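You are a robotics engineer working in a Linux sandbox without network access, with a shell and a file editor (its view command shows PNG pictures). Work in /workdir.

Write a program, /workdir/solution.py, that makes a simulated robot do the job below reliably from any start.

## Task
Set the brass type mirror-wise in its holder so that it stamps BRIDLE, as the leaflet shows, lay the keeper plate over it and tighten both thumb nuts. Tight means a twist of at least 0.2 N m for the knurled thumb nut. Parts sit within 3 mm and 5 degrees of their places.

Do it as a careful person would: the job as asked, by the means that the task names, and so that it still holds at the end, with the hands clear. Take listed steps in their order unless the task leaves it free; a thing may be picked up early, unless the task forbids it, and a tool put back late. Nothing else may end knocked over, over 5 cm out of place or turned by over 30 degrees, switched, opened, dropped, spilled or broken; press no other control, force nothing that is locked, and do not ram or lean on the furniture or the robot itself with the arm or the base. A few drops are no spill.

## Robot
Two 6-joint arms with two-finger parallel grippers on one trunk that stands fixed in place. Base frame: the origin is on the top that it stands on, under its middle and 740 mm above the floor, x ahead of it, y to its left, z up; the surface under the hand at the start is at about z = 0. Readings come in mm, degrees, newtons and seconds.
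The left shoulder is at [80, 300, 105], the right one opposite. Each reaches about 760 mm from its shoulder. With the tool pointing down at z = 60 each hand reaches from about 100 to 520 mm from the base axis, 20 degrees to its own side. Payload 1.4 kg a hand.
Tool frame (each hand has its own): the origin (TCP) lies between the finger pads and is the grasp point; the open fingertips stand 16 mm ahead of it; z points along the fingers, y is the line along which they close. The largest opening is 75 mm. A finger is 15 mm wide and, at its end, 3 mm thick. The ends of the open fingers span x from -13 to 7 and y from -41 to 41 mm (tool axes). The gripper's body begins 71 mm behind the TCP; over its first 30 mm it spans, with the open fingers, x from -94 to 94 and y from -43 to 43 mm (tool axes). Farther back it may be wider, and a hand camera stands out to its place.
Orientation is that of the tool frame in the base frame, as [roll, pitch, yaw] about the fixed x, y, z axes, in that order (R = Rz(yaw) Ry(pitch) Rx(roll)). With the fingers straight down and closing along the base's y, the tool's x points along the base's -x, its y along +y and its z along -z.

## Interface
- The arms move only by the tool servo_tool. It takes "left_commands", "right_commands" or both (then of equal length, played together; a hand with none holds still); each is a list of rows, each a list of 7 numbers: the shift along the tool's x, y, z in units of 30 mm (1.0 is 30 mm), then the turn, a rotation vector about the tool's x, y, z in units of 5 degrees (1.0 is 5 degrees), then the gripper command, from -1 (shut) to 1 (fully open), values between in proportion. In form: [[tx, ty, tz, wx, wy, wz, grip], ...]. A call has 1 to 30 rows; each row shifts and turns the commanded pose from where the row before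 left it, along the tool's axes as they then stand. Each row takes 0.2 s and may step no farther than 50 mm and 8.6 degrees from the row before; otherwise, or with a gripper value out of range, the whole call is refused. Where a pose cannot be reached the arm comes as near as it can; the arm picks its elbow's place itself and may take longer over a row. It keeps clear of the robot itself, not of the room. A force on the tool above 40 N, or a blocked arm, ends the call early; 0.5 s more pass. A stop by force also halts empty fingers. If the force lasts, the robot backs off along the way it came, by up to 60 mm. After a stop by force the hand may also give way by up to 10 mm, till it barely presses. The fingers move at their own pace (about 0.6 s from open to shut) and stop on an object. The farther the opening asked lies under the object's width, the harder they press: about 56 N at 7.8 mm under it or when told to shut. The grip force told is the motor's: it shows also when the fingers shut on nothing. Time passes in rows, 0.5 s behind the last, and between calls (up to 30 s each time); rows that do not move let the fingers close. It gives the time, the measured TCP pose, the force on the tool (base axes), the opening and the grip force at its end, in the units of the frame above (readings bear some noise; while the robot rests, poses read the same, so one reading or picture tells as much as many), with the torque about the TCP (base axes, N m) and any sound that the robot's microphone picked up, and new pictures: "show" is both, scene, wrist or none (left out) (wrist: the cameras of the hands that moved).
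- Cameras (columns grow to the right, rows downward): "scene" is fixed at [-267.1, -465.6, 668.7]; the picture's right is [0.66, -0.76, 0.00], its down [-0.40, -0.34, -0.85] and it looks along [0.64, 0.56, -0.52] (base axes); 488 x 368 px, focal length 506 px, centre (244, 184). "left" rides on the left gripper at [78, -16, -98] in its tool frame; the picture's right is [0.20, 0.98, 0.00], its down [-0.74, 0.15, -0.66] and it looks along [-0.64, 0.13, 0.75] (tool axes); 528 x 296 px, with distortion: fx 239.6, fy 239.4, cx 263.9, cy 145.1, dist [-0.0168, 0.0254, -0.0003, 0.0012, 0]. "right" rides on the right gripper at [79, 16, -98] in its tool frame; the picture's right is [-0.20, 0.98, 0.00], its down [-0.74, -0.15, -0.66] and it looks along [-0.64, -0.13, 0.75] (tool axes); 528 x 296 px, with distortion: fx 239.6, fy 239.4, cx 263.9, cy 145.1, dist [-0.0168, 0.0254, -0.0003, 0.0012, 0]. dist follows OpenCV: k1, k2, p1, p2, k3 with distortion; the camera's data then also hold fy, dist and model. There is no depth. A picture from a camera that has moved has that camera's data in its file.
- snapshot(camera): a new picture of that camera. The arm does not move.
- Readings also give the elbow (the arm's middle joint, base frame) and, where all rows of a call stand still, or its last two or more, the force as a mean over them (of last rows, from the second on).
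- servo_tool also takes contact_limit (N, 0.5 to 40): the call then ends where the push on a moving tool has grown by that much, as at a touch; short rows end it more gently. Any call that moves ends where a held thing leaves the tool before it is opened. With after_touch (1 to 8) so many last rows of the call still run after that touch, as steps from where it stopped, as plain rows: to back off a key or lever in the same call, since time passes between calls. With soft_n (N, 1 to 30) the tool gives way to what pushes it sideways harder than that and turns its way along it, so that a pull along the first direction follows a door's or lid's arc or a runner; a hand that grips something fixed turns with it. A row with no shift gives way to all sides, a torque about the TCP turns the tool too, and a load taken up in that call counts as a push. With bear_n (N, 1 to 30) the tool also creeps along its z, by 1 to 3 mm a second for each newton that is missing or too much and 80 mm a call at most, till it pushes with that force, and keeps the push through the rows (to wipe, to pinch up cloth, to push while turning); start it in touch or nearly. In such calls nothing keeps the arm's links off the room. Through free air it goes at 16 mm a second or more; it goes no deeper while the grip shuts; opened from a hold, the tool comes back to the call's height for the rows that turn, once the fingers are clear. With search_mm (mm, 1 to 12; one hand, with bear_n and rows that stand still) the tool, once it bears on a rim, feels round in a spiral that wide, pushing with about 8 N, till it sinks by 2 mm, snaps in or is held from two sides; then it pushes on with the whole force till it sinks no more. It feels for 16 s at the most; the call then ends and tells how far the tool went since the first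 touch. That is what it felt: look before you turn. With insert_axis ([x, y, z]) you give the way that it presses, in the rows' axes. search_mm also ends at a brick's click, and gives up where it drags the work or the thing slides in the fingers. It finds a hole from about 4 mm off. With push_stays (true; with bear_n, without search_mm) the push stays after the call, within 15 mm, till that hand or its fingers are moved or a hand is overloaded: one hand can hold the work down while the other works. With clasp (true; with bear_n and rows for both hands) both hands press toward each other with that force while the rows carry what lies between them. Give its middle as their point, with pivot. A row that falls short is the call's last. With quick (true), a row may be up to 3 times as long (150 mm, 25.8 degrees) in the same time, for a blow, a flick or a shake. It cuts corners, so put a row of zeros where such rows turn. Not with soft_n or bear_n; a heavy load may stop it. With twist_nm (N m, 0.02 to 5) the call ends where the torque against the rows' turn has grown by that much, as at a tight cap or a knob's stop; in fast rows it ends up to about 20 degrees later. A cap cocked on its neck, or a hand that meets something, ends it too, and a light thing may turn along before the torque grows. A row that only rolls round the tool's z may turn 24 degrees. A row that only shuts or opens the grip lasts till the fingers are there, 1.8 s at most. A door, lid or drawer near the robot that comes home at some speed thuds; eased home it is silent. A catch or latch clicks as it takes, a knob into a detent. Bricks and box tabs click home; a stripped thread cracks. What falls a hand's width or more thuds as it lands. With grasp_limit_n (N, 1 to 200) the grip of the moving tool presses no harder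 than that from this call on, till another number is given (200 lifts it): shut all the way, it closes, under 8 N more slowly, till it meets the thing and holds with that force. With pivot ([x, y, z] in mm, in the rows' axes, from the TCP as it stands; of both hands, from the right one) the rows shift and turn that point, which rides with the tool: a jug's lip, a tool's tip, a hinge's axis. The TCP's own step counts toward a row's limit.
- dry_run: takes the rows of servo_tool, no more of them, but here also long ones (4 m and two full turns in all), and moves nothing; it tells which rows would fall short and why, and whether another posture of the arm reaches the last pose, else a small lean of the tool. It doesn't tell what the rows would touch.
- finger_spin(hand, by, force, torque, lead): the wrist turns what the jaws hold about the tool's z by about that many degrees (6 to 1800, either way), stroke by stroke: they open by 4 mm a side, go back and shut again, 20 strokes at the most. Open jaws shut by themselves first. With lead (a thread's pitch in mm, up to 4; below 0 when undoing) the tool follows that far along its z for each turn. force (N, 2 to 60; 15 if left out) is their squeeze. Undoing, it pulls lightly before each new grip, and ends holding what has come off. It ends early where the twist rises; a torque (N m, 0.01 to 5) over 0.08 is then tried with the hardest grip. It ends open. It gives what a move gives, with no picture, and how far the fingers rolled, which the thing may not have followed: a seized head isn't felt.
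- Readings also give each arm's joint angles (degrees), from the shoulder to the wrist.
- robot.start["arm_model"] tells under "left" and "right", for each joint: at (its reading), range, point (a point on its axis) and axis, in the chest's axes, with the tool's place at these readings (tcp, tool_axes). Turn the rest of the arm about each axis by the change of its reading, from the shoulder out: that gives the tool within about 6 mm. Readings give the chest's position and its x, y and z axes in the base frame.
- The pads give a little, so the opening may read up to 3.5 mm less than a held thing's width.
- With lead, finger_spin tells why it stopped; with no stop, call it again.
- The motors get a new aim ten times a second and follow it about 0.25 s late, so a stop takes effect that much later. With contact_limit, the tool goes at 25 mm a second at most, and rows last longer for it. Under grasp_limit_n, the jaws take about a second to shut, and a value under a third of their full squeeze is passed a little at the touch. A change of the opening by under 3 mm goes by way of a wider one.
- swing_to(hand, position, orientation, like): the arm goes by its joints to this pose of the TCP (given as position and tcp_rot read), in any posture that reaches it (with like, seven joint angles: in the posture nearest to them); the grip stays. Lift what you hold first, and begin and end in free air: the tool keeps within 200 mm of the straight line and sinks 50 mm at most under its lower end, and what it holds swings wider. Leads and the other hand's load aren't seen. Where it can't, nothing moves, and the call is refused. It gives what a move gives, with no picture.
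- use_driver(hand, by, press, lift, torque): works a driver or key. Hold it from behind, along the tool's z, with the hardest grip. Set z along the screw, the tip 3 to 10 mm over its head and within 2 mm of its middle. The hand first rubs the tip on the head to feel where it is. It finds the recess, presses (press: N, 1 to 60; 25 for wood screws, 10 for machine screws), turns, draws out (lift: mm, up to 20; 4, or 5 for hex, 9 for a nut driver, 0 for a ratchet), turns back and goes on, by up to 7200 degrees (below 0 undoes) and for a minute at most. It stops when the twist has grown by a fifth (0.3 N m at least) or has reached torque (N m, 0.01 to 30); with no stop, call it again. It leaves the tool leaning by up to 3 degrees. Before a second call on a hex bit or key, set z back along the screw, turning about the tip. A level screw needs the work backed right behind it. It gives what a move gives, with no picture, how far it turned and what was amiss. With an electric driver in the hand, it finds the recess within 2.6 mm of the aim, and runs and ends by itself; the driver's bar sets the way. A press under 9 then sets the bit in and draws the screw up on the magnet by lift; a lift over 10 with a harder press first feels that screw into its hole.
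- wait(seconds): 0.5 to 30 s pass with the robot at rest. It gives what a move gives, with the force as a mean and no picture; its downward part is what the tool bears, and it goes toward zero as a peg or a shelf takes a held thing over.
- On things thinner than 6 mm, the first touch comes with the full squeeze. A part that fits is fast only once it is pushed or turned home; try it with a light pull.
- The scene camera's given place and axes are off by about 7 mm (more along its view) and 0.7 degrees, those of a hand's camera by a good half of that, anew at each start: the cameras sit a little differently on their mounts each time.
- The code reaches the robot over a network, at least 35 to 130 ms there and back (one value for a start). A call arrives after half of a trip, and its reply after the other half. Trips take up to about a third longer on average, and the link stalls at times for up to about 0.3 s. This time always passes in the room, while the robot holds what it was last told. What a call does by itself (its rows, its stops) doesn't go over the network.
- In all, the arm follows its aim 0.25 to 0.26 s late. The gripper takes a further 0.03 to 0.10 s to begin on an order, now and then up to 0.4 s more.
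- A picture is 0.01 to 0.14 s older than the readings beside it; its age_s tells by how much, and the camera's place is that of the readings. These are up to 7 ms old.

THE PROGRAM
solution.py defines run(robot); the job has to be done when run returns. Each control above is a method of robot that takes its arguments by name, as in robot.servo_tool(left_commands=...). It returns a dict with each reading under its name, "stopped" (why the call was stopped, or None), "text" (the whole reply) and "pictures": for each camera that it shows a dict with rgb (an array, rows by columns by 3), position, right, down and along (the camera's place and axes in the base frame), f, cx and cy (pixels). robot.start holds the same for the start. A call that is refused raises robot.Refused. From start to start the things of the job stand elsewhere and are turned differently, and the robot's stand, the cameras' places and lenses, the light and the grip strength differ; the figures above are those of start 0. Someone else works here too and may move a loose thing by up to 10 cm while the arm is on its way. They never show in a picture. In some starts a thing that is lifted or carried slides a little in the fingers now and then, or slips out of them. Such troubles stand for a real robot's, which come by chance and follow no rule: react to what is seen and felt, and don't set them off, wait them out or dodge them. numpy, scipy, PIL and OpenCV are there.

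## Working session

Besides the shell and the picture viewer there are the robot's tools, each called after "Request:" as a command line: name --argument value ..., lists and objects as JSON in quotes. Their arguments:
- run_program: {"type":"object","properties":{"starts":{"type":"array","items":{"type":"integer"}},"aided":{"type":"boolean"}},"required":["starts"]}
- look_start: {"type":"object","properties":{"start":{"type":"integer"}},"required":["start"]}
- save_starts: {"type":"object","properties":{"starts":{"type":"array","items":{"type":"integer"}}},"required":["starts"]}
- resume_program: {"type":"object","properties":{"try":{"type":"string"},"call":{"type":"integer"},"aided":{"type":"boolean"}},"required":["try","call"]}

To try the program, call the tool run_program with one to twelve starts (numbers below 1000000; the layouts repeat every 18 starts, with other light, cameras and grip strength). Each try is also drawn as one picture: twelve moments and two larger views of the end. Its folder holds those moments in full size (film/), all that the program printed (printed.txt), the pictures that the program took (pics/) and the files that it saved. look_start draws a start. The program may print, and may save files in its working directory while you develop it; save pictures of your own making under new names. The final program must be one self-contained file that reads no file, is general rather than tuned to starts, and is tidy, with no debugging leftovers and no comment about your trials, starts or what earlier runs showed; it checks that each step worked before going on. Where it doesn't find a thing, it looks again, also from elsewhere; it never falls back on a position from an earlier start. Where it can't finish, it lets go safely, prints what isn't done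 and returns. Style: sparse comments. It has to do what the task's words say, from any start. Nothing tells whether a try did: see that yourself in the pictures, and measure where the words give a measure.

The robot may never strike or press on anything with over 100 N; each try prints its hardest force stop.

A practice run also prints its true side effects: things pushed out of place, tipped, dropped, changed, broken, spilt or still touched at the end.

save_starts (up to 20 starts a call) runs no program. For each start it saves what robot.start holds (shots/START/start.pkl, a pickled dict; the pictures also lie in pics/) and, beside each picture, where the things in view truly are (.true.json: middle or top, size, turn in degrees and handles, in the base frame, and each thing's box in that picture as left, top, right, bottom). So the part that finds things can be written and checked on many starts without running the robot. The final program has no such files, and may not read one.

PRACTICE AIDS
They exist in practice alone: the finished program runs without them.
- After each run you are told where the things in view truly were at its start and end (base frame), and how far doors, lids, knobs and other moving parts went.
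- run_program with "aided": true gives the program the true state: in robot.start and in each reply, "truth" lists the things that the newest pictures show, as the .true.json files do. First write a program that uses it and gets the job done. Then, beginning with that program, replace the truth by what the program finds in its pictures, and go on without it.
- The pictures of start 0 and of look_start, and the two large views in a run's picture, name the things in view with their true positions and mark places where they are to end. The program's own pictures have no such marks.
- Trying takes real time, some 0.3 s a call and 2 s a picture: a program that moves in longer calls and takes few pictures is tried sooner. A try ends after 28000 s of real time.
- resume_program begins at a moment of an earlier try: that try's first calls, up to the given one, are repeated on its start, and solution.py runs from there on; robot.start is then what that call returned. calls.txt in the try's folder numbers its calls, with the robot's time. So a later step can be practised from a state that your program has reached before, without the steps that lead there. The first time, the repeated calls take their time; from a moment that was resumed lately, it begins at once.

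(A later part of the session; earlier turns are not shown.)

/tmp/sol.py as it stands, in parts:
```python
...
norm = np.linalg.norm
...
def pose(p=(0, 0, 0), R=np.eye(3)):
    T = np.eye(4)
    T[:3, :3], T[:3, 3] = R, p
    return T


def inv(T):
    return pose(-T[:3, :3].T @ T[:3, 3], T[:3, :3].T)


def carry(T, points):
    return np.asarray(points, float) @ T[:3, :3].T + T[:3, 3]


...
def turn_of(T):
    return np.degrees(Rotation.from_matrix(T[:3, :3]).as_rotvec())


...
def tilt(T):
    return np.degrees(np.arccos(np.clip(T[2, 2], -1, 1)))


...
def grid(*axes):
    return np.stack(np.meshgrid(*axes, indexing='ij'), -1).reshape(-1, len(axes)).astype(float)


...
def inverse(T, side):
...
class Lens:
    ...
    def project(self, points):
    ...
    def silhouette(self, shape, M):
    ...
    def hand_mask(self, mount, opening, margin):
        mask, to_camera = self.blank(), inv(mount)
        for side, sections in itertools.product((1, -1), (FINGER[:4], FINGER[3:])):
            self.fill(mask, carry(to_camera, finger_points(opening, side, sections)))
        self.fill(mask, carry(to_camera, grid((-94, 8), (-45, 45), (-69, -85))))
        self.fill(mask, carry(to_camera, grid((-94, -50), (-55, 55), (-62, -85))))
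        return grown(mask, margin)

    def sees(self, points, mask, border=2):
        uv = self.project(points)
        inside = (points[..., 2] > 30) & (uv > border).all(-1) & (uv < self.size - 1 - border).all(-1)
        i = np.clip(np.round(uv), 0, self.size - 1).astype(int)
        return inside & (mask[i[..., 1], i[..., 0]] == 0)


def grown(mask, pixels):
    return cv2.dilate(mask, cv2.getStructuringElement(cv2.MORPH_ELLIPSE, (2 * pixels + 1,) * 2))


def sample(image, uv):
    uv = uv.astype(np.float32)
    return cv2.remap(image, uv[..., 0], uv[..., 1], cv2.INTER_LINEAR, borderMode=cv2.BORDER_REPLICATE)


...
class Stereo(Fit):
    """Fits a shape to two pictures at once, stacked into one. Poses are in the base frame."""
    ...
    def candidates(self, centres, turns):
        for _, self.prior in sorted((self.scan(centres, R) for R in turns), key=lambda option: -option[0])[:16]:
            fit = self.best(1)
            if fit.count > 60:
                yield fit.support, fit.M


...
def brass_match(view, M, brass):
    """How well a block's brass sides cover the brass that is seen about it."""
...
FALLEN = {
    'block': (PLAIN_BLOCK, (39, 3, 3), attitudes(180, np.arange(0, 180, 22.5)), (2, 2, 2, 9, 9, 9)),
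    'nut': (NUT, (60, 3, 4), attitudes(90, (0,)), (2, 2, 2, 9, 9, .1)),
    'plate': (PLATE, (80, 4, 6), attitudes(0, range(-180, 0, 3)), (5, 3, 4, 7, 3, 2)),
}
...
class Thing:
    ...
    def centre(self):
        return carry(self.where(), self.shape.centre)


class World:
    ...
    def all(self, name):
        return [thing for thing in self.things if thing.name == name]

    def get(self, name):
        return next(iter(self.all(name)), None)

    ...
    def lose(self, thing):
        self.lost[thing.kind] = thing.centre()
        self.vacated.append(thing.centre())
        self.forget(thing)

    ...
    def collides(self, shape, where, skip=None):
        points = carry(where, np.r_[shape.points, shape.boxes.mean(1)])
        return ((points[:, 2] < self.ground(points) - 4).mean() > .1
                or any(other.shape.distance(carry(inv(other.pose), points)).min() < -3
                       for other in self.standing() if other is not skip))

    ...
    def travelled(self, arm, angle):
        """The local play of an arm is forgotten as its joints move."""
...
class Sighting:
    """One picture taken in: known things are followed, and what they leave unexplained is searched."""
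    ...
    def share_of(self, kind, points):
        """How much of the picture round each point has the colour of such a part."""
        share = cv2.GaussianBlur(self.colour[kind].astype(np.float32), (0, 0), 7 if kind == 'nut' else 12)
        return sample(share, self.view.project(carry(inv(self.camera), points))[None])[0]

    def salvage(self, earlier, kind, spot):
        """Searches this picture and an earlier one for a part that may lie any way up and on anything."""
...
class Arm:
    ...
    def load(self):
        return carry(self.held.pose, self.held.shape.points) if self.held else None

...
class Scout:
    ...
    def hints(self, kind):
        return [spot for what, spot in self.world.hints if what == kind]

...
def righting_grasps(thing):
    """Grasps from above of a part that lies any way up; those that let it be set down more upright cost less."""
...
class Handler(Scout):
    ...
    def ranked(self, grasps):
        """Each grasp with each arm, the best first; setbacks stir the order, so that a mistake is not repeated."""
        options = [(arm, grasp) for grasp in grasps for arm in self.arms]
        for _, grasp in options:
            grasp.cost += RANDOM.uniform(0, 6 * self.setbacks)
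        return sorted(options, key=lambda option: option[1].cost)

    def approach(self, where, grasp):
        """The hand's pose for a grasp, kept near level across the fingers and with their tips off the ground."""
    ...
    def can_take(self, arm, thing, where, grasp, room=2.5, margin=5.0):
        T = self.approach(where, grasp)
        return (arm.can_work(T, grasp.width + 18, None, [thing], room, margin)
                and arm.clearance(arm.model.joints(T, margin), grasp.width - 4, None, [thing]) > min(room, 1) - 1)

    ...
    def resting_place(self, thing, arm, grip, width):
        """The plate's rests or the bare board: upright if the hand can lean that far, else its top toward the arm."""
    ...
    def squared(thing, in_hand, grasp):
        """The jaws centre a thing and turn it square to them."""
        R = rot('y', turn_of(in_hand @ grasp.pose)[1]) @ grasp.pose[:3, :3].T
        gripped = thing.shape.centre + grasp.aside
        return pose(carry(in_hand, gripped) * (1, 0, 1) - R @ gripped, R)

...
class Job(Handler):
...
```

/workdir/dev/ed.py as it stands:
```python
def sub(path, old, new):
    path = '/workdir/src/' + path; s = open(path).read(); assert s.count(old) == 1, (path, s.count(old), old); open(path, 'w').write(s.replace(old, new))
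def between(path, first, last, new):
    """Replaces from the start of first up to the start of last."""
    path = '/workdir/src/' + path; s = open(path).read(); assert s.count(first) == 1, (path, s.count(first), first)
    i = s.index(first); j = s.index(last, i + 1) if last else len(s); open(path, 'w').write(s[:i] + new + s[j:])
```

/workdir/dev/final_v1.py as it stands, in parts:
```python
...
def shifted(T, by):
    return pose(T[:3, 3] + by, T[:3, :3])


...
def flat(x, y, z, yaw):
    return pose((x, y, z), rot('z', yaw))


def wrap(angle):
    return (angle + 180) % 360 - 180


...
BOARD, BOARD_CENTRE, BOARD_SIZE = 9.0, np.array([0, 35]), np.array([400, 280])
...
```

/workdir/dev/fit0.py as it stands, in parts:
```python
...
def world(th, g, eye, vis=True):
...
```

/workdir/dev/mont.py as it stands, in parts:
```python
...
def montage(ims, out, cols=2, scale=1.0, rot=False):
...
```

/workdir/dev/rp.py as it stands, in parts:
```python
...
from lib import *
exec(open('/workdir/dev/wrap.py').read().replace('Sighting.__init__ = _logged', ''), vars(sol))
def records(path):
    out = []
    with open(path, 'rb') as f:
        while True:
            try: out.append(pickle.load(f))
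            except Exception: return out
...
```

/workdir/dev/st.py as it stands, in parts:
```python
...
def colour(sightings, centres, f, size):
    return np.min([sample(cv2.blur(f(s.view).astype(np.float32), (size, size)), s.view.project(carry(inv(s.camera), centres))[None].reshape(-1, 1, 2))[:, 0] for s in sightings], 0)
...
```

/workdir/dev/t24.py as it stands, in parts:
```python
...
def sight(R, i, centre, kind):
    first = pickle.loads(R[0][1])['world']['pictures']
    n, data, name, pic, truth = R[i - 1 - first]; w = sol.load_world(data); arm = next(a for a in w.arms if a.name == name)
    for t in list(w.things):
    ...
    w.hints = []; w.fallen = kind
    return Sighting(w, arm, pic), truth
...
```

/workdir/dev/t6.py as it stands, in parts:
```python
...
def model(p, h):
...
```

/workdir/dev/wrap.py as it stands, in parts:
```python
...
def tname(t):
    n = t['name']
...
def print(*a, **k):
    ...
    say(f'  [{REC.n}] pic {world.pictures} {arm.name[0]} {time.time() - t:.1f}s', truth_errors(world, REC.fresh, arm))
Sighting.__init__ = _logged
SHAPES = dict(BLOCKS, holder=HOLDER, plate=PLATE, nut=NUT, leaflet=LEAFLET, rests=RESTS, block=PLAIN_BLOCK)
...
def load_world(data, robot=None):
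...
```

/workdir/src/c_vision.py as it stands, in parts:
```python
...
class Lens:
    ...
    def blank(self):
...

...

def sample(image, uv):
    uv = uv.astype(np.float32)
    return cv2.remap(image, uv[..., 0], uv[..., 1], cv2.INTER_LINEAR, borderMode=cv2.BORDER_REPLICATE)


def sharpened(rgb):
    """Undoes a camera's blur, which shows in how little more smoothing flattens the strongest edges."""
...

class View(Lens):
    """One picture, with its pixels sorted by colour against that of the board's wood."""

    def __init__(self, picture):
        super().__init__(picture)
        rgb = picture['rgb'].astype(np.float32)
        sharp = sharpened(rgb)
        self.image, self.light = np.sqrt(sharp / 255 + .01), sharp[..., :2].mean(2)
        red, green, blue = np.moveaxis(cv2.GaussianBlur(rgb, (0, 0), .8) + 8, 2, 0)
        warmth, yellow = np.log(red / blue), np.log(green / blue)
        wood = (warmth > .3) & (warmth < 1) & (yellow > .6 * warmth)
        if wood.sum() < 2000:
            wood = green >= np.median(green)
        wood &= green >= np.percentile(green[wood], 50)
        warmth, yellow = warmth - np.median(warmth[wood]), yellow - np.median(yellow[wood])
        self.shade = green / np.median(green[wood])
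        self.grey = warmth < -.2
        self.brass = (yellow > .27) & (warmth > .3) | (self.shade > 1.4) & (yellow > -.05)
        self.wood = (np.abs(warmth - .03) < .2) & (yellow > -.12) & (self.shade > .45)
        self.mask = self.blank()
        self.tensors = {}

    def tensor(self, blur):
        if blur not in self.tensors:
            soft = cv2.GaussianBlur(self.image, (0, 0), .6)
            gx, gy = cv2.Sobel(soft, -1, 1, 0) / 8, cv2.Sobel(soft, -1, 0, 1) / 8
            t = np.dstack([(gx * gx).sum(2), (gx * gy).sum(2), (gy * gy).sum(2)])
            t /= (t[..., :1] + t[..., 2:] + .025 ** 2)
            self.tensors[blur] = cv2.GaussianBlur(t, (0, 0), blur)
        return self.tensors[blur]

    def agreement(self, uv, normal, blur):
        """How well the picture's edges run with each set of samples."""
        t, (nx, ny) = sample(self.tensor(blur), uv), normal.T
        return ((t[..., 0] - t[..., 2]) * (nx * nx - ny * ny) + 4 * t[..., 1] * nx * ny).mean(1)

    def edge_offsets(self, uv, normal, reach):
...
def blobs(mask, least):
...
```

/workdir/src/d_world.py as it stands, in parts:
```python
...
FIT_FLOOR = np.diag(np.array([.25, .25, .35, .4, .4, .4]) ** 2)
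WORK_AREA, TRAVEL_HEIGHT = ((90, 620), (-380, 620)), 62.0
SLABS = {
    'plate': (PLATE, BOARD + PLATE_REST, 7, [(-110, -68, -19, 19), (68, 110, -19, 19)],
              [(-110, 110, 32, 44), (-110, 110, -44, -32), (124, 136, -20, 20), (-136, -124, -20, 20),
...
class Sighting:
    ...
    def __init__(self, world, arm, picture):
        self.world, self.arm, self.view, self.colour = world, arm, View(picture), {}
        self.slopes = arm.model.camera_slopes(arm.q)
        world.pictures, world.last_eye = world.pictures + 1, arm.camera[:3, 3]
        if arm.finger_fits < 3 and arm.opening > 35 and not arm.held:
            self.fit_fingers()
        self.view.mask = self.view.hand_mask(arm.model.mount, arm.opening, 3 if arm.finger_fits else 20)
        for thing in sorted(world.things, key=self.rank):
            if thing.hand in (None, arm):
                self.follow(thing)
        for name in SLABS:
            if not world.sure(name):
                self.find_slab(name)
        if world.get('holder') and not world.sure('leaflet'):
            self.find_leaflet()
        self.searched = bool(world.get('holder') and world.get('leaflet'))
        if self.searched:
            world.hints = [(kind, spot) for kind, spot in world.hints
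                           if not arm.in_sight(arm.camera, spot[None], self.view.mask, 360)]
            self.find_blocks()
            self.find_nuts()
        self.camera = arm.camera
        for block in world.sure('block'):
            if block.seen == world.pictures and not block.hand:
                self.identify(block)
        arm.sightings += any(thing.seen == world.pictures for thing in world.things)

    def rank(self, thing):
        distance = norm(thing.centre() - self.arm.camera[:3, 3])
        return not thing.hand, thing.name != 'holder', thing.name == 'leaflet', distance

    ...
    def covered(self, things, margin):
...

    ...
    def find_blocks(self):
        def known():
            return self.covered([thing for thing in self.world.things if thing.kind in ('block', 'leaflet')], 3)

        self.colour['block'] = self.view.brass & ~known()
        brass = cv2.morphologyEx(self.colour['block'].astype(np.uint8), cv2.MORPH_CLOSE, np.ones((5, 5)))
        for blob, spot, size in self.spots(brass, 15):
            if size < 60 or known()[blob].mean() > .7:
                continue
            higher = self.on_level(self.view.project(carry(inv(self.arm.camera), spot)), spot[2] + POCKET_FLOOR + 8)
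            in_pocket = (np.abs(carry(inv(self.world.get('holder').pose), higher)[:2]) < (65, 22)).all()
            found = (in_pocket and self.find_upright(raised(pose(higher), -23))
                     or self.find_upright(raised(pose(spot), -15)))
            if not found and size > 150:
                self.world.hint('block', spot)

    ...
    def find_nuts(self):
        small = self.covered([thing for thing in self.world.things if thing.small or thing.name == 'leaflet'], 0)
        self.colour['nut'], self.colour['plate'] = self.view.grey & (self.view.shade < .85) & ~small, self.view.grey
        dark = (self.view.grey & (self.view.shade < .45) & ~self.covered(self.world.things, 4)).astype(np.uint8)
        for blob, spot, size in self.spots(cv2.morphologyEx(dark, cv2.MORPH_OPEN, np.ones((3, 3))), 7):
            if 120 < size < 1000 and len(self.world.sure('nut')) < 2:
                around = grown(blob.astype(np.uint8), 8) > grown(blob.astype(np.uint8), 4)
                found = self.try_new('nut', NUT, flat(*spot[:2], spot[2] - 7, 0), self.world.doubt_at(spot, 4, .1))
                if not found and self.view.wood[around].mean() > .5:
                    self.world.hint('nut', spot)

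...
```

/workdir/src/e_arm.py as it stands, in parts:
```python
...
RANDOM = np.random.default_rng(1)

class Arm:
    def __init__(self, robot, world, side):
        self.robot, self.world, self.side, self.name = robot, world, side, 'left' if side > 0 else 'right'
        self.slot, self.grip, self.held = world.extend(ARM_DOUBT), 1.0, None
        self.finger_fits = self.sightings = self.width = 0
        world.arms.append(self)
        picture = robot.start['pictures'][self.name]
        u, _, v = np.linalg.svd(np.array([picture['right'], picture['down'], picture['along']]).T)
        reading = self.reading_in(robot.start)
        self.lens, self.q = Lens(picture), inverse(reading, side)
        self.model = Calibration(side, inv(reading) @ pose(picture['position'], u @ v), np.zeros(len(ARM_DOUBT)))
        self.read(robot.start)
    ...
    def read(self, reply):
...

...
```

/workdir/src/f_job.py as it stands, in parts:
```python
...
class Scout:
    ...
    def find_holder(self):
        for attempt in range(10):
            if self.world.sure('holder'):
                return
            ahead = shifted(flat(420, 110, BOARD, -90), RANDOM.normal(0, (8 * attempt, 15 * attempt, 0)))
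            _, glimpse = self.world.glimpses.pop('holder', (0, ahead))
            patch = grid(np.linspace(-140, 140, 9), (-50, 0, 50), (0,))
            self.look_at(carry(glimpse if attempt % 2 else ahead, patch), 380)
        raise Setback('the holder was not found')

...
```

View /tmp/m.png

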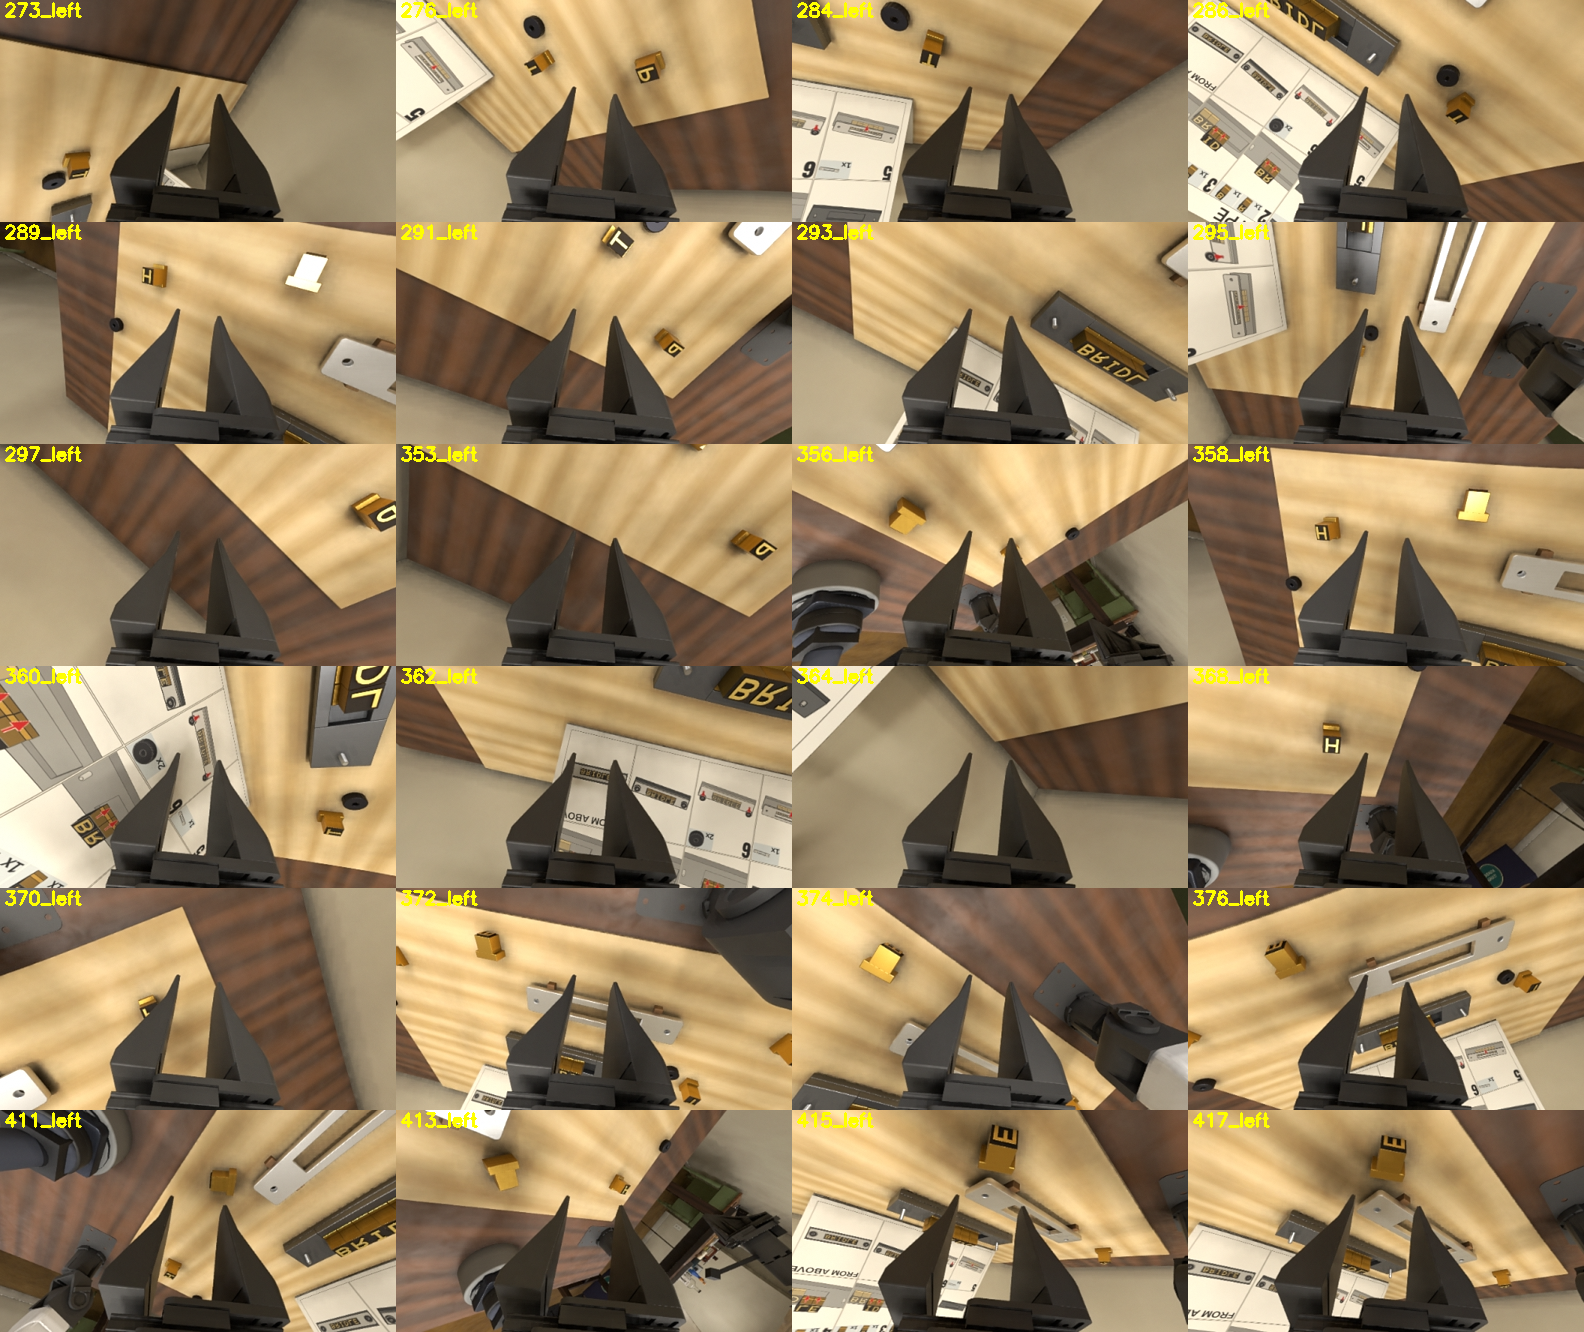

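```bash
cd /workdir; grep checkpoint runs/025_start4103/log.txt; cat > dev/off.py <<'E'
"""Feeds pictures of an unlogged run into a world restored from a logged run of the same start."""
from rp import *
import glob
def job_at(run, cp):
    data, state = pickle.load(open(f'/workdir/runs/{run}/cp{cp}.pkl', 'rb')); job = Job.__new__(Job); vars(job).update(state)
    job.world = sol.load_world(data); job.arms = job.world.arms
    return job
def picture(run, n):
    f = glob.glob(f'/workdir/runs/{run}/pics/{n:03d}_*.json')[0]
    p = json.load(open(f)); p['rgb'] = cv2.imread(f[:-4] + 'png')[..., ::-1].copy()
    return f.split('_')[-1][:-5], p
def feed(job, run, n, opening):
    name, p = picture(run, n); arm = next(a for a in job.arms if a.name == name)
    u, _, v = np.linalg.svd(np.array([p['right'], p['down'], p['along']]).T)
    arm.reading = pose(p['position'], u @ v) @ inv(arm.model.drawn_mount)
    q = inverse(arm.reading, arm.side); job.world.travelled(arm, np.abs(q - arm.q).max()); arm.q, arm.opening = q, opening
    S = Sighting(job.world, arm, p); S.rgb = p['rgb']
    return S
E
cat > dev/t43.py <<'E'
from off import *
run = '024_start4103'
def fresh():
    job = job_at('025_start4103', int(sys.argv[1])); w = job.world
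    for e in w.all('E'): w.lose(e)
    w.fallen = 'block'; return job
ims = []
for a, b in ((267, 269), (356, 358), (374, 376), (395, 397), (411, 413)):
    job = fresh(); w = job.world
    A = feed(job, run, a, 30); h1 = list(w.hints); B = feed(job, run, b, 30)
    print(a, b, 'hints', h1, w.hints)
    spots = job.hints('block') or [h1[0][1]]
    spot = min(spots, key=lambda s: norm(s[:2] - (170, 0)))
    kind = 'block'; both = (A, B); shape, (span, step, rise), turns, doubt = FALLEN[kind]
    centres = grid(*(np.arange(c - span, c + span, step) for c in spot[:2]), np.arange(5, 72, rise))
    shares = np.min([each.share_of(kind, centres) for each in both], 0); likeliest = np.argsort(-shares)[:2000]; print('shares', shares.max())
    centres = centres[likeliest[shares[likeliest] > .08]]
    if len(centres):
        stereo = Stereo([e.view for e in both], [e.camera for e in both], shape, [], doubt)
        for s, where in sorted(stereo.candidates(centres, turns), key=lambda c: -c[0])[:4]:
            print('   %.2f' % s, [round(brass_match(e.view, inv(e.camera) @ where, e.colour[kind]), 2) for e in both], carry(where, shape.centre), where[:3, 2], w.collides(shape, where))
    B.salvage(A, kind, spot); print('  ->', [(t.name, t.centre()) for t in w.things if t.name in ('E', 'block')])
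    for S in both:
        c = S.rgb[..., ::-1] // 2; c[S.colour['block']] = (0, 255, 255); ims.append(c)
montage(ims, '/tmp/m.png', 4, .75)
E
cd dev; python3 t43.py $(grep checkpoint ../runs/025_start4103/log.txt | grep "'BRIDL'" | awk '{print $3}')
```

```text
== checkpoint 16 survey ()
== checkpoint 35 set_type ('B',)
== checkpoint 54 set_type ('BR',)
== checkpoint 73 set_type ('BRI',)
== checkpoint 93 set_type ('BRID',)
== checkpoint 114 set_type ('BRIDL',)
== checkpoint 160 set_type ('BRIDLE',)
== checkpoint 181 lay_plate ()
== checkpoint 276 fasten (100.0,)
== checkpoint 361 fasten (-100.0,)
== checkpoint 378 fasten (100.0,)
267 269 hints [] [('block', array([167.43,  16.29,  24.  ]))]
shares 0.1367886
   0.87 [np.float64(0.12), np.float64(0.86)] [163.38  14.18  20.32] [-1.   -0.02  0.01] False
   0.69 [np.float64(0.13), np.float64(0.87)] [162.89  14.86  18.8 ] [-1.    0.02  0.01] False
   0.47 [np.float64(0.08), np.float64(0.83)] [164.69  12.92  14.57] [-0.01 -0.15 -0.99] True
   0.47 [np.float64(0.12), np.float64(0.65)] [170.46  15.63  20.36] [-0.02  1.    0.02] False
  -> [('block', array([163.38,  14.18,  20.32]))]
356 358 hints [('block', array([167.52,  18.43,  24.  ]))] []
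shares 0.15900207
   0.65 [np.float64(0.88), np.float64(0.12)] [163.42  16.68  20.15] [-1.   -0.01 -0.02] False
   0.63 [np.float64(0.87), np.float64(0.13)] [163.22  15.78  18.6 ] [-1.   -0.03 -0.04] False
   0.63 [np.float64(0.87), np.float64(0.13)] [163.19  15.72  19.15] [-1.   -0.03 -0.04] False
   0.62 [np.float64(0.87), np.float64(0.13)] [163.32  15.75  19.04] [-1.   -0.03 -0.06] False
  -> [('block', array([163.42,  16.68,  20.15]))]
374 376 hints [('block', array([166.21,  13.62,  24.  ]))] [('block', array([162.01,  16.18,  24.  ]))]
shares 0.7560775
   0.87 [np.float64(0.79), np.float64(0.9)] [162.41  14.23  18.96] [-1.   -0.03 -0.02] False
   0.56 [np.float64(0.68), np.float64(0.8)] [163.45  10.77  12.06] [ 0.   -0.18 -0.98] True
   0.54 [np.float64(0.2), np.float64(0.46)] [161.24  13.18  15.95] [-0.19  0.13  0.97] True
   0.53 [np.float64(0.66), np.float64(0.75)] [167.14  11.56  17.05] [0.94 0.04 0.33] True
  -> [('block', array([162.41,  14.23,  18.96]))]
395 397 hints [('block', array([180.56,  16.9 ,  24.  ]))] [('block', array([197.02,  14.92,  24.  ]))]
shares 0.1970724
   0.71 [np.float64(0.89), np.float64(0.15)] [178.11  15.54  20.19] [-0.99  0.1   0.05] False
   0.70 [np.float64(0.9), np.float64(0.14)] [177.98  15.57  20.46] [-0.99  0.11  0.04] False
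   0.50 [np.float64(0.9), np.float64(0.13)] [176.21  13.85  15.68] [-0.99  0.11  0.06] True
   0.47 [np.float64(0.91), np.float64(0.13)] [177.28  14.37  19.01] [-0.99  0.1   0.03] False
  -> [('block', array([178.11,  15.54,  20.19]))]
411 413 hints [('block', array([177.63,  52.72,  24.  ]))] [('block', array([183.4 ,  54.82,  24.  ]))]
shares 0.6465637
   0.81 [np.float64(0.87), np.float64(0.91)] [177.27  49.82  17.74] [-0.84 -0.54  0.01] False
   0.81 [np.float64(0.87), np.float64(0.91)] [177.26  49.83  17.67] [-0.84 -0.54  0.01] False
   0.81 [np.float64(0.88), np.float64(0.91)] [177.34  49.89  17.85] [-0.84 -0.54  0.01] False
   0.81 [np.float64(0.87), np.float64(0.91)] [177.23  49.8   17.7 ] [-0.84 -0.54  0.02] False
  -> [('block', array([177.34,  49.89,  17.85]))]
```

View /tmp/m.png

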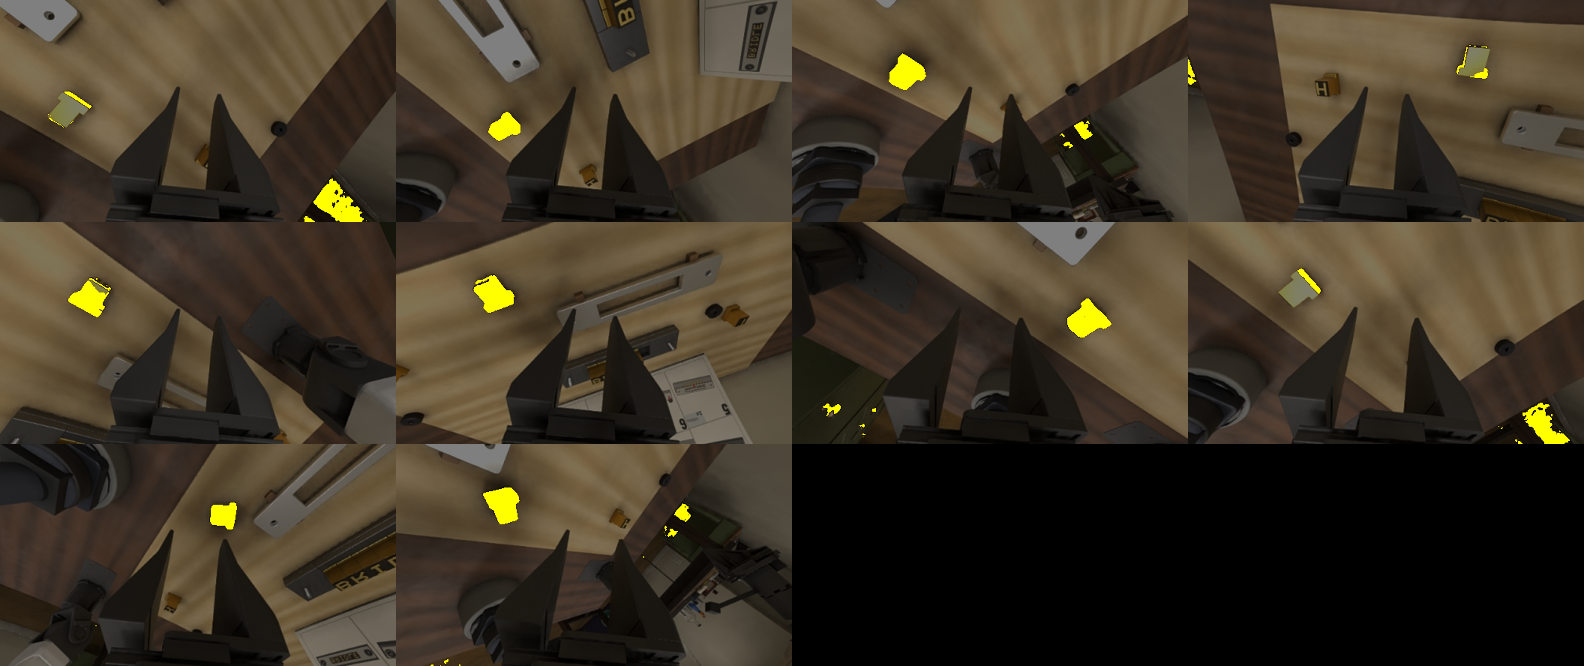

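```bash
cd /workdir; cat > dev/t44.py <<'E'
from off import *
run = '024_start4103'
job = job_at('025_start4103', 114); w = job.world
for e in w.all('E'): w.lose(e)
w.fallen = 'block'
A = feed(job, run, 411, 40); B = feed(job, run, 413, 40); B.salvage(A, 'block', job.hints('block')[0]); w.fallen = None
feed(job, run, 415, 40); feed(job, run, 417, 40)
th = w.get('E') or w.get('block'); arm = job.arms[0]; print(th.name, th.centre(), th.pose[:3, :3], w.hints, job.bare.sum())
print('tool', arm.tool, arm.q)
n = 0
for a, g in job.ranked(righting_grasps(th)):
    if not job.can_take(a, th, th.pose, g, 3): continue
    T = job.approach(th.pose, g); grip = inv(job.squared(th, inv(T) @ th.pose, g))
    r0, r1 = job.resting_place(th, a, g.pose, g.width), job.resting_place(th, a, grip, g.width)
    lean = lambda G: round(np.degrees(np.arctan2(G[2, 0], -G[2, 2])))
    print(a.name, g.width, 'cost %.0f' % g.cost, lean(g.pose), lean(grip), g.pose[:3, 3], grip[:3, 3], 'off %.0f' % norm(turn_of(inv(T) @ arm.tool)), None if r0 is None else round(tilt(r0)), None if r1 is None else round(tilt(r1)))
    n += 1
    if n > 22: break
E
cd dev; python3 t44.py
```

```text
E [178.23  49.65  18.89] [[ 0.   -0.54 -0.84]
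 [-0.01  0.84 -0.54]
 [ 1.    0.01 -0.  ]] [] 267
tool [[ -0.82  -0.53   0.2  185.67]
 [ -0.52   0.85   0.14  54.48]
 [ -0.24   0.01  -0.97  81.39]
 [  0.     0.     0.     1.  ]] [ 63.03   1.11 111.75  67.04 103.    97.03]
left 32 cost 92 70 70 [9.4  0.   9.42] [10.18  0.    9.42] off 6 None 90
left 32 cost 103 77 77 [9.74 0.   8.25] [9.92 0.   8.25] off 1 90 90
left 32 cost 104 70 70 [12.4   0.    9.41] [12.4   0.    9.41] off 6 90 90
left 32 cost 113 84 84 [9.95 0.   7.05] [9.95 0.   7.05] off 8 90 90
right 32 cost 113 84 84 [9.95 0.   7.05] [9.95 0.   7.05] off 8 90 90
left 32 cost 113 -84 -84 [ 9.95 -0.    7.05] [ 9.95 -0.    7.05] off 179 90 90
left 22 cost 115 -91 -91 [10.   -0.   21.33] [10.   -0.   21.33] off 179 90 90
left 32 cost 115 77 77 [12.74  0.    8.24] [12.74  0.    8.24] off 1 90 90
left 32 cost 116 70 70 [15.4  0.   9.4] [15.4  0.   9.4] off 6 90 90
left 22 cost 117 77 77 [15.74  0.   23.73] [15.74  0.   23.73] off 1 90 90
left 32 cost 125 91 91 [10.    0.    5.83] [10.    0.    5.83] off 15 90 90
right 32 cost 125 91 91 [10.    0.    5.83] [10.    0.    5.83] off 15 90 90
left 32 cost 125 -91 -91 [10.   -0.    5.83] [10.   -0.    5.83] off 179 90 90
left 32 cost 125 84 84 [12.95  0.    7.04] [12.95  0.    7.04] off 8 90 90
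right 32 cost 125 84 84 [12.95  0.    7.04] [12.95  0.    7.04] off 8 90 90
left 32 cost 125 -84 -84 [12.95 -0.    7.04] [12.95 -0.    7.04] off 179 90 90
left 22 cost 127 -91 -91 [13.   -0.   21.32] [13.   -0.   21.32] off 179 90 90
left 32 cost 127 77 77 [15.74  0.    8.23] [15.74  0.    8.23] off 1 90 90
left 32 cost 128 70 70 [18.4   0.    9.39] [18.4   0.    9.39] off 6 90 90
left 22 cost 129 77 77 [18.74  0.   23.72] [18.74  0.   23.72] off 1 90 90
left 22 cost 132 -98 -98 [ 9.9  -0.   20.11] [ 9.9  -0.   20.11] off 179 90 90
left 32 cost 137 91 91 [13.    0.    5.82] [13.    0.    5.82] off 15 90 90
right 32 cost 137 91 91 [13.    0.    5.82] [13.    0.    5.82] off 15 90 90
```

```bash
cd /workdir/dev; cat > t45.py <<'E'
from rp import *
import glob
out = {}
for d in sorted(glob.glob('/workdir/runs/0[12][0-9]_start*/sight.pkl'))[-45:]:
    rows = []
    for rec in records(d)[::2]:
        n, data, name, pic, truth = rec
        try: w = sol.load_world(data)
        except Exception: continue
        arm = next(a for a in w.arms if a.name == name)
        if not (w.get('holder') and w.get('leaflet')): continue
        rgb = pic['rgb'].astype(np.float32)
        red, green, blue = np.moveaxis(cv2.GaussianBlur(rgb, (0, 0), .8) + 8, 2, 0)
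        warmth, yellow = np.log(red / blue), np.log(green / blue)
        wood = (warmth > .3) & (warmth < 1) & (yellow > .6 * warmth)
        if wood.sum() < 2000: wood = green >= np.median(green)
        wood &= green >= np.percentile(green[wood], 50)
        old = [np.median(x[wood]) for x in (warmth, yellow, green)]
        pts = carry(w.get('holder').pose, grid(np.arange(-380, 381, 8), np.arange(-225, 100, 8), (0,)))
        P = carry(inv(arm.camera), pts); mask = arm.lens.hand_mask(arm.model.mount, arm.opening, 6)
        for t in w.things:
            if t.hand in (None, arm): mask |= arm.lens.silhouette(t.shape, inv(arm.camera) @ t.where())
        P = P[arm.lens.sees(P, grown(mask, 4)) & (norm(P, axis=1) < 450)]
        if len(P) < 30: rows.append([name == 'left', *old, np.nan, np.nan, np.nan, len(P), np.nan, np.nan]); continue
        uv = arm.lens.project(P)[None]; W, Y, G = (sample(x, uv)[0] for x in (warmth, yellow, green)); top = G >= np.median(G)
        rows.append([name == 'left', *old, np.median(W[top]), np.median(Y[top]), np.median(G[top]), len(P), (G > 250).mean(), G.max()])
    if not rows: continue
    R = np.array(rows, float); out[d] = R; L = R[R[:, 0] == 1]
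    if len(L) < 5: continue
    print(d.split('/')[3], len(L), 'geo warmth', np.nanpercentile(L[:, 4], (0, 50, 100)), 'yellow', np.nanpercentile(L[:, 5], (0, 50, 100)), 'green', np.nanpercentile(L[:, 6], (0, 50, 100)).round(),
          'few', np.isnan(L[:, 4]).sum(), 'old bad', (np.abs(L[:, 1] - np.nanmedian(L[:, 4])) > .12).sum(), 'sat %.2f' % np.nanmax(L[:, 8]), flush=True)
pickle.dump(out, open('/tmp/refs.pkl', 'wb'))
E
timeout 560 python3 t45.py
```

```text
017_start3 16 geo warmth [0.52 0.55 0.56] yellow [0.35 0.38 0.39] green [155. 162. 175.] few 0 old bad 1 sat 0.00
017_start4 20 geo warmth [0.5  0.52 0.54] yellow [0.32 0.34 0.36] green [151. 168. 183.] few 0 old bad 1 sat 0.00
017_start5 24 geo warmth [0.36 0.39 0.42] yellow [0.27 0.3  0.32] green [135. 154. 171.] few 0 old bad 0 sat 0.00
017_start7 26 geo warmth [0.41 0.47 0.51] yellow [0.3  0.34 0.37] green [137. 159. 171.] few 0 old bad 0 sat 0.00
017_start9 5 geo warmth [0.51 0.56 0.56] yellow [0.33 0.37 0.37] green [161. 168. 190.] few 0 old bad 0 sat 0.00
019_start100 41 geo warmth [0.6  0.63 0.64] yellow [0.4  0.42 0.43] green [135. 152. 174.] few 0 old bad 0 sat 0.01
019_start101 34 geo warmth [0.46 0.51 0.52] yellow [0.31 0.34 0.36] green [154. 169. 182.] few 0 old bad 0 sat 0.00
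019_start102 33 geo warmth [0.47 0.53 0.54] yellow [0.3  0.34 0.35] green [125. 146. 159.] few 0 old bad 0 sat 0.00
019_start103 30 geo warmth [0.39 0.46 0.48] yellow [0.27 0.32 0.34] green [151. 165. 189.] few 0 old bad 0 sat 0.00
019_start104 29 geo warmth [0.35 0.39 0.43] yellow [0.26 0.29 0.32] green [123. 147. 165.] few 0 old bad 0 sat 0.00
019_start105 36 geo warmth [0.53 0.58 0.61] yellow [0.35 0.39 0.41] green [129. 152. 176.] few 0 old bad 1 sat 0.00
019_start106 39 geo warmth [0.3  0.38 0.39] yellow [0.24 0.3  0.31] green [171. 189. 221.] few 0 old bad 0 sat 0.00
019_start107 34 geo warmth [0.46 0.5  0.52] yellow [0.28 0.31 0.32] green [139. 151. 178.] few 0 old bad 0 sat 0.00
019_start112 32 geo warmth [0.4  0.44 0.47] yellow [0.28 0.32 0.34] green [141. 173. 190.] few 0 old bad 0 sat 0.01
019_start114 32 geo warmth [0.4  0.45 0.5 ] yellow [0.28 0.32 0.35] green [155. 190. 217.] few 1 old bad 0 sat 0.00
019_start116 31 geo warmth [0.5  0.55 0.58] yellow [0.34 0.38 0.4 ] green [150. 169. 201.] few 0 old bad 0 sat 0.03
019_start117 97 geo warmth [0.46 0.5  0.55] yellow [0.31 0.34 0.37] green [138. 165. 193.] few 1 old bad 3 sat 0.04
020_start100 33 geo warmth [0.61 0.63 0.64] yellow [0.41 0.42 0.43] green [136. 150. 167.] few 0 old bad 0 sat 0.00
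020_start105 60 geo warmth [0.53 0.57 0.61] yellow [0.35 0.38 0.41] green [127. 154. 175.] few 0 old bad 5 sat 0.00
020_start108 35 geo warmth [0.4  0.45 0.47] yellow [0.26 0.3  0.31] green [146. 162. 193.] few 0 old bad 0 sat 0.04
020_start109 60 geo warmth [0.39 0.42 0.45] yellow [0.28 0.3  0.32] green [131. 158. 175.] few 0 old bad 0 sat 0.00
020_start110 26 geo warmth [0.41 0.48 0.51] yellow [0.31 0.35 0.38] green [170. 198. 239.] few 0 old bad 0 sat 0.09
020_start111 40 geo warmth [0.56 0.62 0.62] yellow [0.37 0.4  0.41] green [160. 175. 196.] few 0 old bad 0 sat 0.05
020_start112 47 geo warmth [0.4  0.44 0.46] yellow [0.29 0.31 0.33] green [153. 175. 196.] few 0 old bad 0 sat 0.00
020_start113 28 geo warmth [0.55 0.6  0.62] yellow [0.35 0.39 0.4 ] green [131. 147. 167.] few 0 old bad 0 sat 0.00
020_start115 28 geo warmth [0.36 0.39 0.41] yellow [0.25 0.28 0.29] green [131. 150. 175.] few 0 old bad 0 sat 0.01
020_start117 40 geo warmth [0.46 0.5  0.53] yellow [0.31 0.34 0.36] green [148. 164. 188.] few 0 old bad 0 sat 0.00
020_start119 34 geo warmth [0.43 0.45 0.47] yellow [0.32 0.35 0.36] green [139. 151. 186.] few 0 old bad 0 sat 0.00
020_start135 45 geo warmth [0.47 0.52 0.54] yellow [0.29 0.32 0.34] green [160. 179. 207.] few 0 old bad 0 sat 0.00
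022_start109 37 geo warmth [0.42 0.44 0.45] yellow [0.3  0.31 0.32] green [123. 138. 149.] few 0 old bad 0 sat 0.00
022_start112 46 geo warmth [0.39 0.43 0.46] yellow [0.29 0.31 0.33] green [161. 181. 198.] few 0 old bad 0 sat 0.08
022_start200 27 geo warmth [0.52 0.56 0.59] yellow [0.34 0.37 0.39] green [132. 151. 169.] few 0 old bad 0 sat 0.00
022_start201 40 geo warmth [0.4  0.45 0.46] yellow [0.26 0.3  0.31] green [129. 149. 174.] few 0 old bad 0 sat 0.00
022_start204 28 geo warmth [0.52 0.58 0.6 ] yellow [0.34 0.38 0.4 ] green [147. 165. 195.] few 0 old bad 0 sat 0.00
022_start206 29 geo warmth [0.59 0.63 0.65] yellow [0.37 0.4  0.42] green [129. 149. 162.] few 0 old bad 0 sat 0.00
022_start207 41 geo warmth [0.52 0.56 0.57] yellow [0.35 0.38 0.39] green [172. 191. 223.] few 0 old bad 0 sat 0.00
022_start210 38 geo warmth [0.53 0.57 0.59] yellow [0.34 0.37 0.38] green [127. 151. 182.] few 0 old bad 2 sat 0.00
022_start211 26 geo warmth [0.52 0.59 0.61] yellow [0.33 0.38 0.4 ] green [140. 156. 168.] few 0 old bad 1 sat 0.00
022_start212 34 geo warmth [0.47 0.51 0.55] yellow [0.32 0.35 0.37] green [166. 190. 205.] few 0 old bad 0 sat 0.02
022_start214 49 geo warmth [0.52 0.58 0.61] yellow [0.31 0.36 0.38] green [142. 166. 185.] few 0 old bad 0 sat 0.00
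022_start215 33 geo warmth [0.47 0.51 0.52] yellow [0.34 0.36 0.37] green [116. 129. 140.] few 0 old bad 0 sat 0.00
025_start4027 29 geo warmth [0.38 0.44 0.47] yellow [0.27 0.31 0.34] green [123. 137. 162.] few 0 old bad 0 sat 0.00
025_start4084 92 geo warmth [0.59 0.65 0.67] yellow [0.39 0.44 0.46] green [144. 173. 213.] few 0 old bad 20 sat 0.00
025_start4103 34 geo warmth [0.45 0.5  0.51] yellow [0.3  0.34 0.35] green [179. 200. 231.] few 0 old bad 0 sat 0.06
```

```bash
cd /workdir; cp -r src /tmp/src_v1; python3 - <<'E'
import sys; sys.path.insert(0,'dev')
from ed import *
between('c_vision.py', "class View(Lens):", "    def tensor(self, blur):", '''class View(Lens):
    """One picture. A pixel's tone is its warmth, its yellowness and its brightness."""

    def __init__(self, picture):
        super().__init__(picture)
        rgb = picture['rgb'].astype(np.float32)
        sharp = sharpened(rgb)
        self.image, self.light = np.sqrt(sharp / 255 + .01), sharp[..., :2].mean(2)
        red, green, blue = np.moveaxis(cv2.GaussianBlur(rgb, (0, 0), .8) + 8, 2, 0)
        self.tones = np.dstack([np.log(red / blue), np.log(green / blue), green])
        self.mask, self.tensors = self.blank(), {}

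    def sort_colours(self, wood):
        """Sorts the pixels by their tone against that of the board's wood."""
        warmth, yellow = self.tones[..., 0] - wood[0], self.tones[..., 1] - wood[1]
        self.shade = self.tones[..., 2] / wood[2]
        self.grey = warmth < -.2
        self.brass = (yellow > .27) & (warmth > .3) | (self.shade > 1.4) & (yellow > -.05)
        self.wood = (np.abs(warmth - .03) < .2) & (yellow > -.12) & (self.shade > .45)

    def glare(self):
        """Overexposed patches with a sharp outline, such as polished metal gives."""
        brightness, glare = self.tones[..., 2], self.blank() > 0
        for blob, _, _ in blobs(brightness > 255, 60):
            if np.median(brightness[surround(blob, 3, 5)]) < 225:
                glare |= blob
        return glare

''')
sub('c_vision.py', "def sample(image, uv):", '''def surround(blob, near, far):
    return grown(blob.astype(np.uint8), far) > grown(blob.astype(np.uint8), near)


def sample(image, uv):''')
sub('d_world.py', "WORK_AREA, TRAVEL_HEIGHT = ((90, 620), (-380, 620)), 62.0\n", """WORK_AREA, TRAVEL_HEIGHT = ((90, 620), (-380, 620)), 62.0
AHEAD, BEFORE_LEAFLET = flat(420, 110, BOARD, -90), grid(np.arange(-340, 341, 8), np.arange(-200, 57, 8), (0,))
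""")
sub('d_world.py', """3 if arm.finger_fits else 20)
""", """3 if arm.finger_fits else 20)
        self.learn_wood()
        self.view.sort_colours(arm.wood)
""")
sub('d_world.py', "    def rank(self, thing):", '''    def learn_wood(self):
        """Takes the wood's tone from the lit parts of the bare board, if enough of that is in sight."""
        holder = self.world.get('holder')
        points = carry(inv(self.arm.camera) @ (holder.pose if holder else AHEAD), BEFORE_LEAFLET)
        points = points[self.view.sees(points, self.covered(self.world.things, 8)) & (norm(points, axis=1) < 450)]
        if len(points) > 40:
            tones = sample(self.view.tones, self.view.project(points)[None])[0]
            self.arm.wood = np.median(tones[tones[:, 2] >= np.median(tones[:, 2])], 0)

    def rank(self, thing):''')
sub('d_world.py', "        self.colour['block'] = self.view.brass & ~known()\n", """        glare = self.view.glare() & ~self.covered(self.world.things, 6)
        self.colour['block'] = self.view.brass & ~known() | glare
""")
sub('d_world.py', """                around = grown(blob.astype(np.uint8), 8) > grown(blob.astype(np.uint8), 4)
""", "")
sub('d_world.py', "self.view.wood[around].mean()", "self.view.wood[surround(blob, 4, 8)].mean()")
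sub('e_arm.py', "class Arm:\n", "class Arm:\n    wood = np.array([.5, .34, 165])\n\n")
sub('f_job.py', "shifted(flat(420, 110, BOARD, -90), RANDOM", "shifted(AHEAD, RANDOM")
E
cat > dev/t46.py <<'E'
"""Old against new sighting code on logged pictures."""
from rp import *
import glob, importlib.util, collections
spec = importlib.util.spec_from_file_location('old', '/workdir/dev/final_v1.py'); old = importlib.util.module_from_spec(spec); spec.loader.exec_module(old)
exec(open('/workdir/dev/wrap.py').read().replace('Sighting.__init__ = _logged', ''), vars(old))
def outcome(mod, rec):
    n, data, name, pic, truth = rec; w = mod.load_world(data); arm = next(a for a in w.arms if a.name == name)
    before = {id(t): t.misses for t in w.things}; keep = list(w.things); h0 = [tuple(s) for _, s in w.hints]
    S = mod.Sighting(w, arm, pic)
    kind = lambda t: 'block' if 'letter' in t['name'] else tname(t)
    false = [(k, s.round()) for k, s in w.hints if tuple(s) not in h0 and not any(kind(t) == k and norm(np.array(t['centre'][:2]) - s[:2]) < 40 for t in truth)]
    missed = [t.name for t in keep if t.misses > before[id(t)]]
    return sorted(t.name for t in w.things if t.seen == w.pictures), missed, false
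tot = collections.Counter(); step = int(sys.argv[1])
for d in [f for a in sys.argv[2:] for f in sorted(glob.glob(f'/workdir/runs/{a}/sight.pkl'))]:
    R = records(d)
    for i in list(range(len(R)))[::step]:
        a, b = outcome(old, R[i]), outcome(sol, R[i])
        for k, o in (('old', a), ('new', b)): tot[k + ' seen'] += len(o[0]); tot[k + ' missed'] += len(o[1]); tot[k + ' false'] += len(o[2])
        tot['n'] += 1
        if set(a[0]) - set(b[0]) or len(b[1]) > len(a[1]) or len(b[2]) > len(a[2]): print(d.split('/')[3], i + 1, 'lost', set(a[0]) - set(b[0]), 'miss', a[1], b[1], 'false', len(a[2]), b[2], flush=True)
print(dict(tot))
E
cd dev; (timeout 570 python3 t46.py 1 025_start4084 025_start4103 022_start212 020_start110 > /tmp/a.txt 2>&1 &) ; sleep 3; timeout 560 python3 t46.py 2 '022_start20*' 022_start112 020_start111 020_start105 019_start106 > /tmp/b.txt 2>&1; cat /tmp/a.txt /tmp/b.txt
```

```text
025_start4084 3 lost set() miss [] [] false 0 [('block', array([327., 102.,  24.]))]
025_start4084 106 lost set() miss [] [] false 0 [('block', array([327., 251.,  24.]))]
025_start4084 114 lost set() miss [] [] false 0 [('block', array([331., 130.,  24.]))]
025_start4084 217 lost set() miss [] [] false 0 [('block', array([350.,  84.,  24.]))]
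025_start4084 231 lost set() miss [] [] false 0 [('block', array([319.,  89.,  24.]))]
025_start4103 41 lost set() miss [] [] false 0 [('block', array([245., 117.,  24.]))]
022_start212 3 lost {'nut'} miss [] [] false 0 [('block', array([329.,  69.,  24.]))]
022_start212 62 lost set() miss [] [] false 0 [('block', array([349.,  36.,  24.]))]
022_start212 63 lost set() miss [] [] false 0 [('block', array([355.,  31.,  24.]))]
022_start212 65 lost set() miss [] [] false 0 [('block', array([352.,  31.,  24.]))]
022_start212 69 lost set() miss [] [] false 0 [('block', array([355.,  30.,  24.]))]
022_start212 70 lost set() miss [] [] false 0 [('block', array([355.,  32.,  24.]))]
022_start212 71 lost set() miss [] [] false 0 [('block', array([354.,  29.,  24.]))]
022_start212 72 lost set() miss [] [] false 0 [('block', array([364.,  30.,  24.]))]
022_start212 73 lost set() miss [] [] false 0 [('block', array([352.,  29.,  24.]))]
022_start212 74 lost set() miss [] [] false 0 [('block', array([353.,  30.,  24.]))]
022_start212 75 lost set() miss [] [] false 0 [('block', array([354.,  30.,  24.]))]
022_start212 76 lost set() miss [] [] false 0 [('block', array([353.,  30.,  24.]))]
022_start212 79 lost set() miss [] [] false 0 [('block', array([358.,  29.,  24.]))]
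022_start212 100 lost set() miss [] [] false 0 [('block', array([351.,  36.,  24.]))]
020_start110 3 lost set() miss [] [] false 0 [('block', array([331.,  72.,  24.]))]
022_start200 3 lost set() miss [] [] false 0 [('block', array([318.,  76.,  24.]))]
022_start204 3 lost set() miss [] [] false 0 [('block', array([321.,  75.,  24.]))]
022_start206 3 lost set() miss [] [] false 0 [('block', array([322.,  76.,  24.]))]
022_start112 9 lost set() miss [] [] false 0 [('block', array([280., 104.,  24.]))]
020_start105 3 lost set() miss [] [] false 0 [('block', array([323.,  82.,  24.]))]
019_start106 3 lost set() miss [] [] false 0 [('block', array([325., 101.,  24.]))]
{'old seen': 2256, 'old missed': 7, 'old false': 10, 'new seen': 2257, 'new missed': 7, 'new false': 15, 'n': 446}
```

```bash
cd /workdir; ls runs/024_start4027/pics/*.png | xargs -n1 basename | sort -n | sed 's/.png//; s/_left/l/; s/_right/r/' | tr '\n' ' '
```

```text
000l 000r 000_scene 006r 009r 012r 016l 019l 021l 025l 029l 033r 043r 054l 064l 067l 074l 077l 086l 089l 098l 102r 110r 121l 131l 134l 142l 144l 147l 149l 158l 161l 169l 173r 181r 191l 202l 206l 213l 216l 218l 224l 227l 235l 237l 239l 247l 249l 262l 266r 273r 276r 286r 288r 290r 297r 303r 309r 314r 319r 325r 330r 336r 343r 350r 356r 364r 370r 375r 381r 386r 397r 401l 407l 409l 415l 418l 420l 427l 432l 438l 443l 449l 454l 459l 465l 470l 483l 487r 490r 493r 495r 498r 513r 
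```

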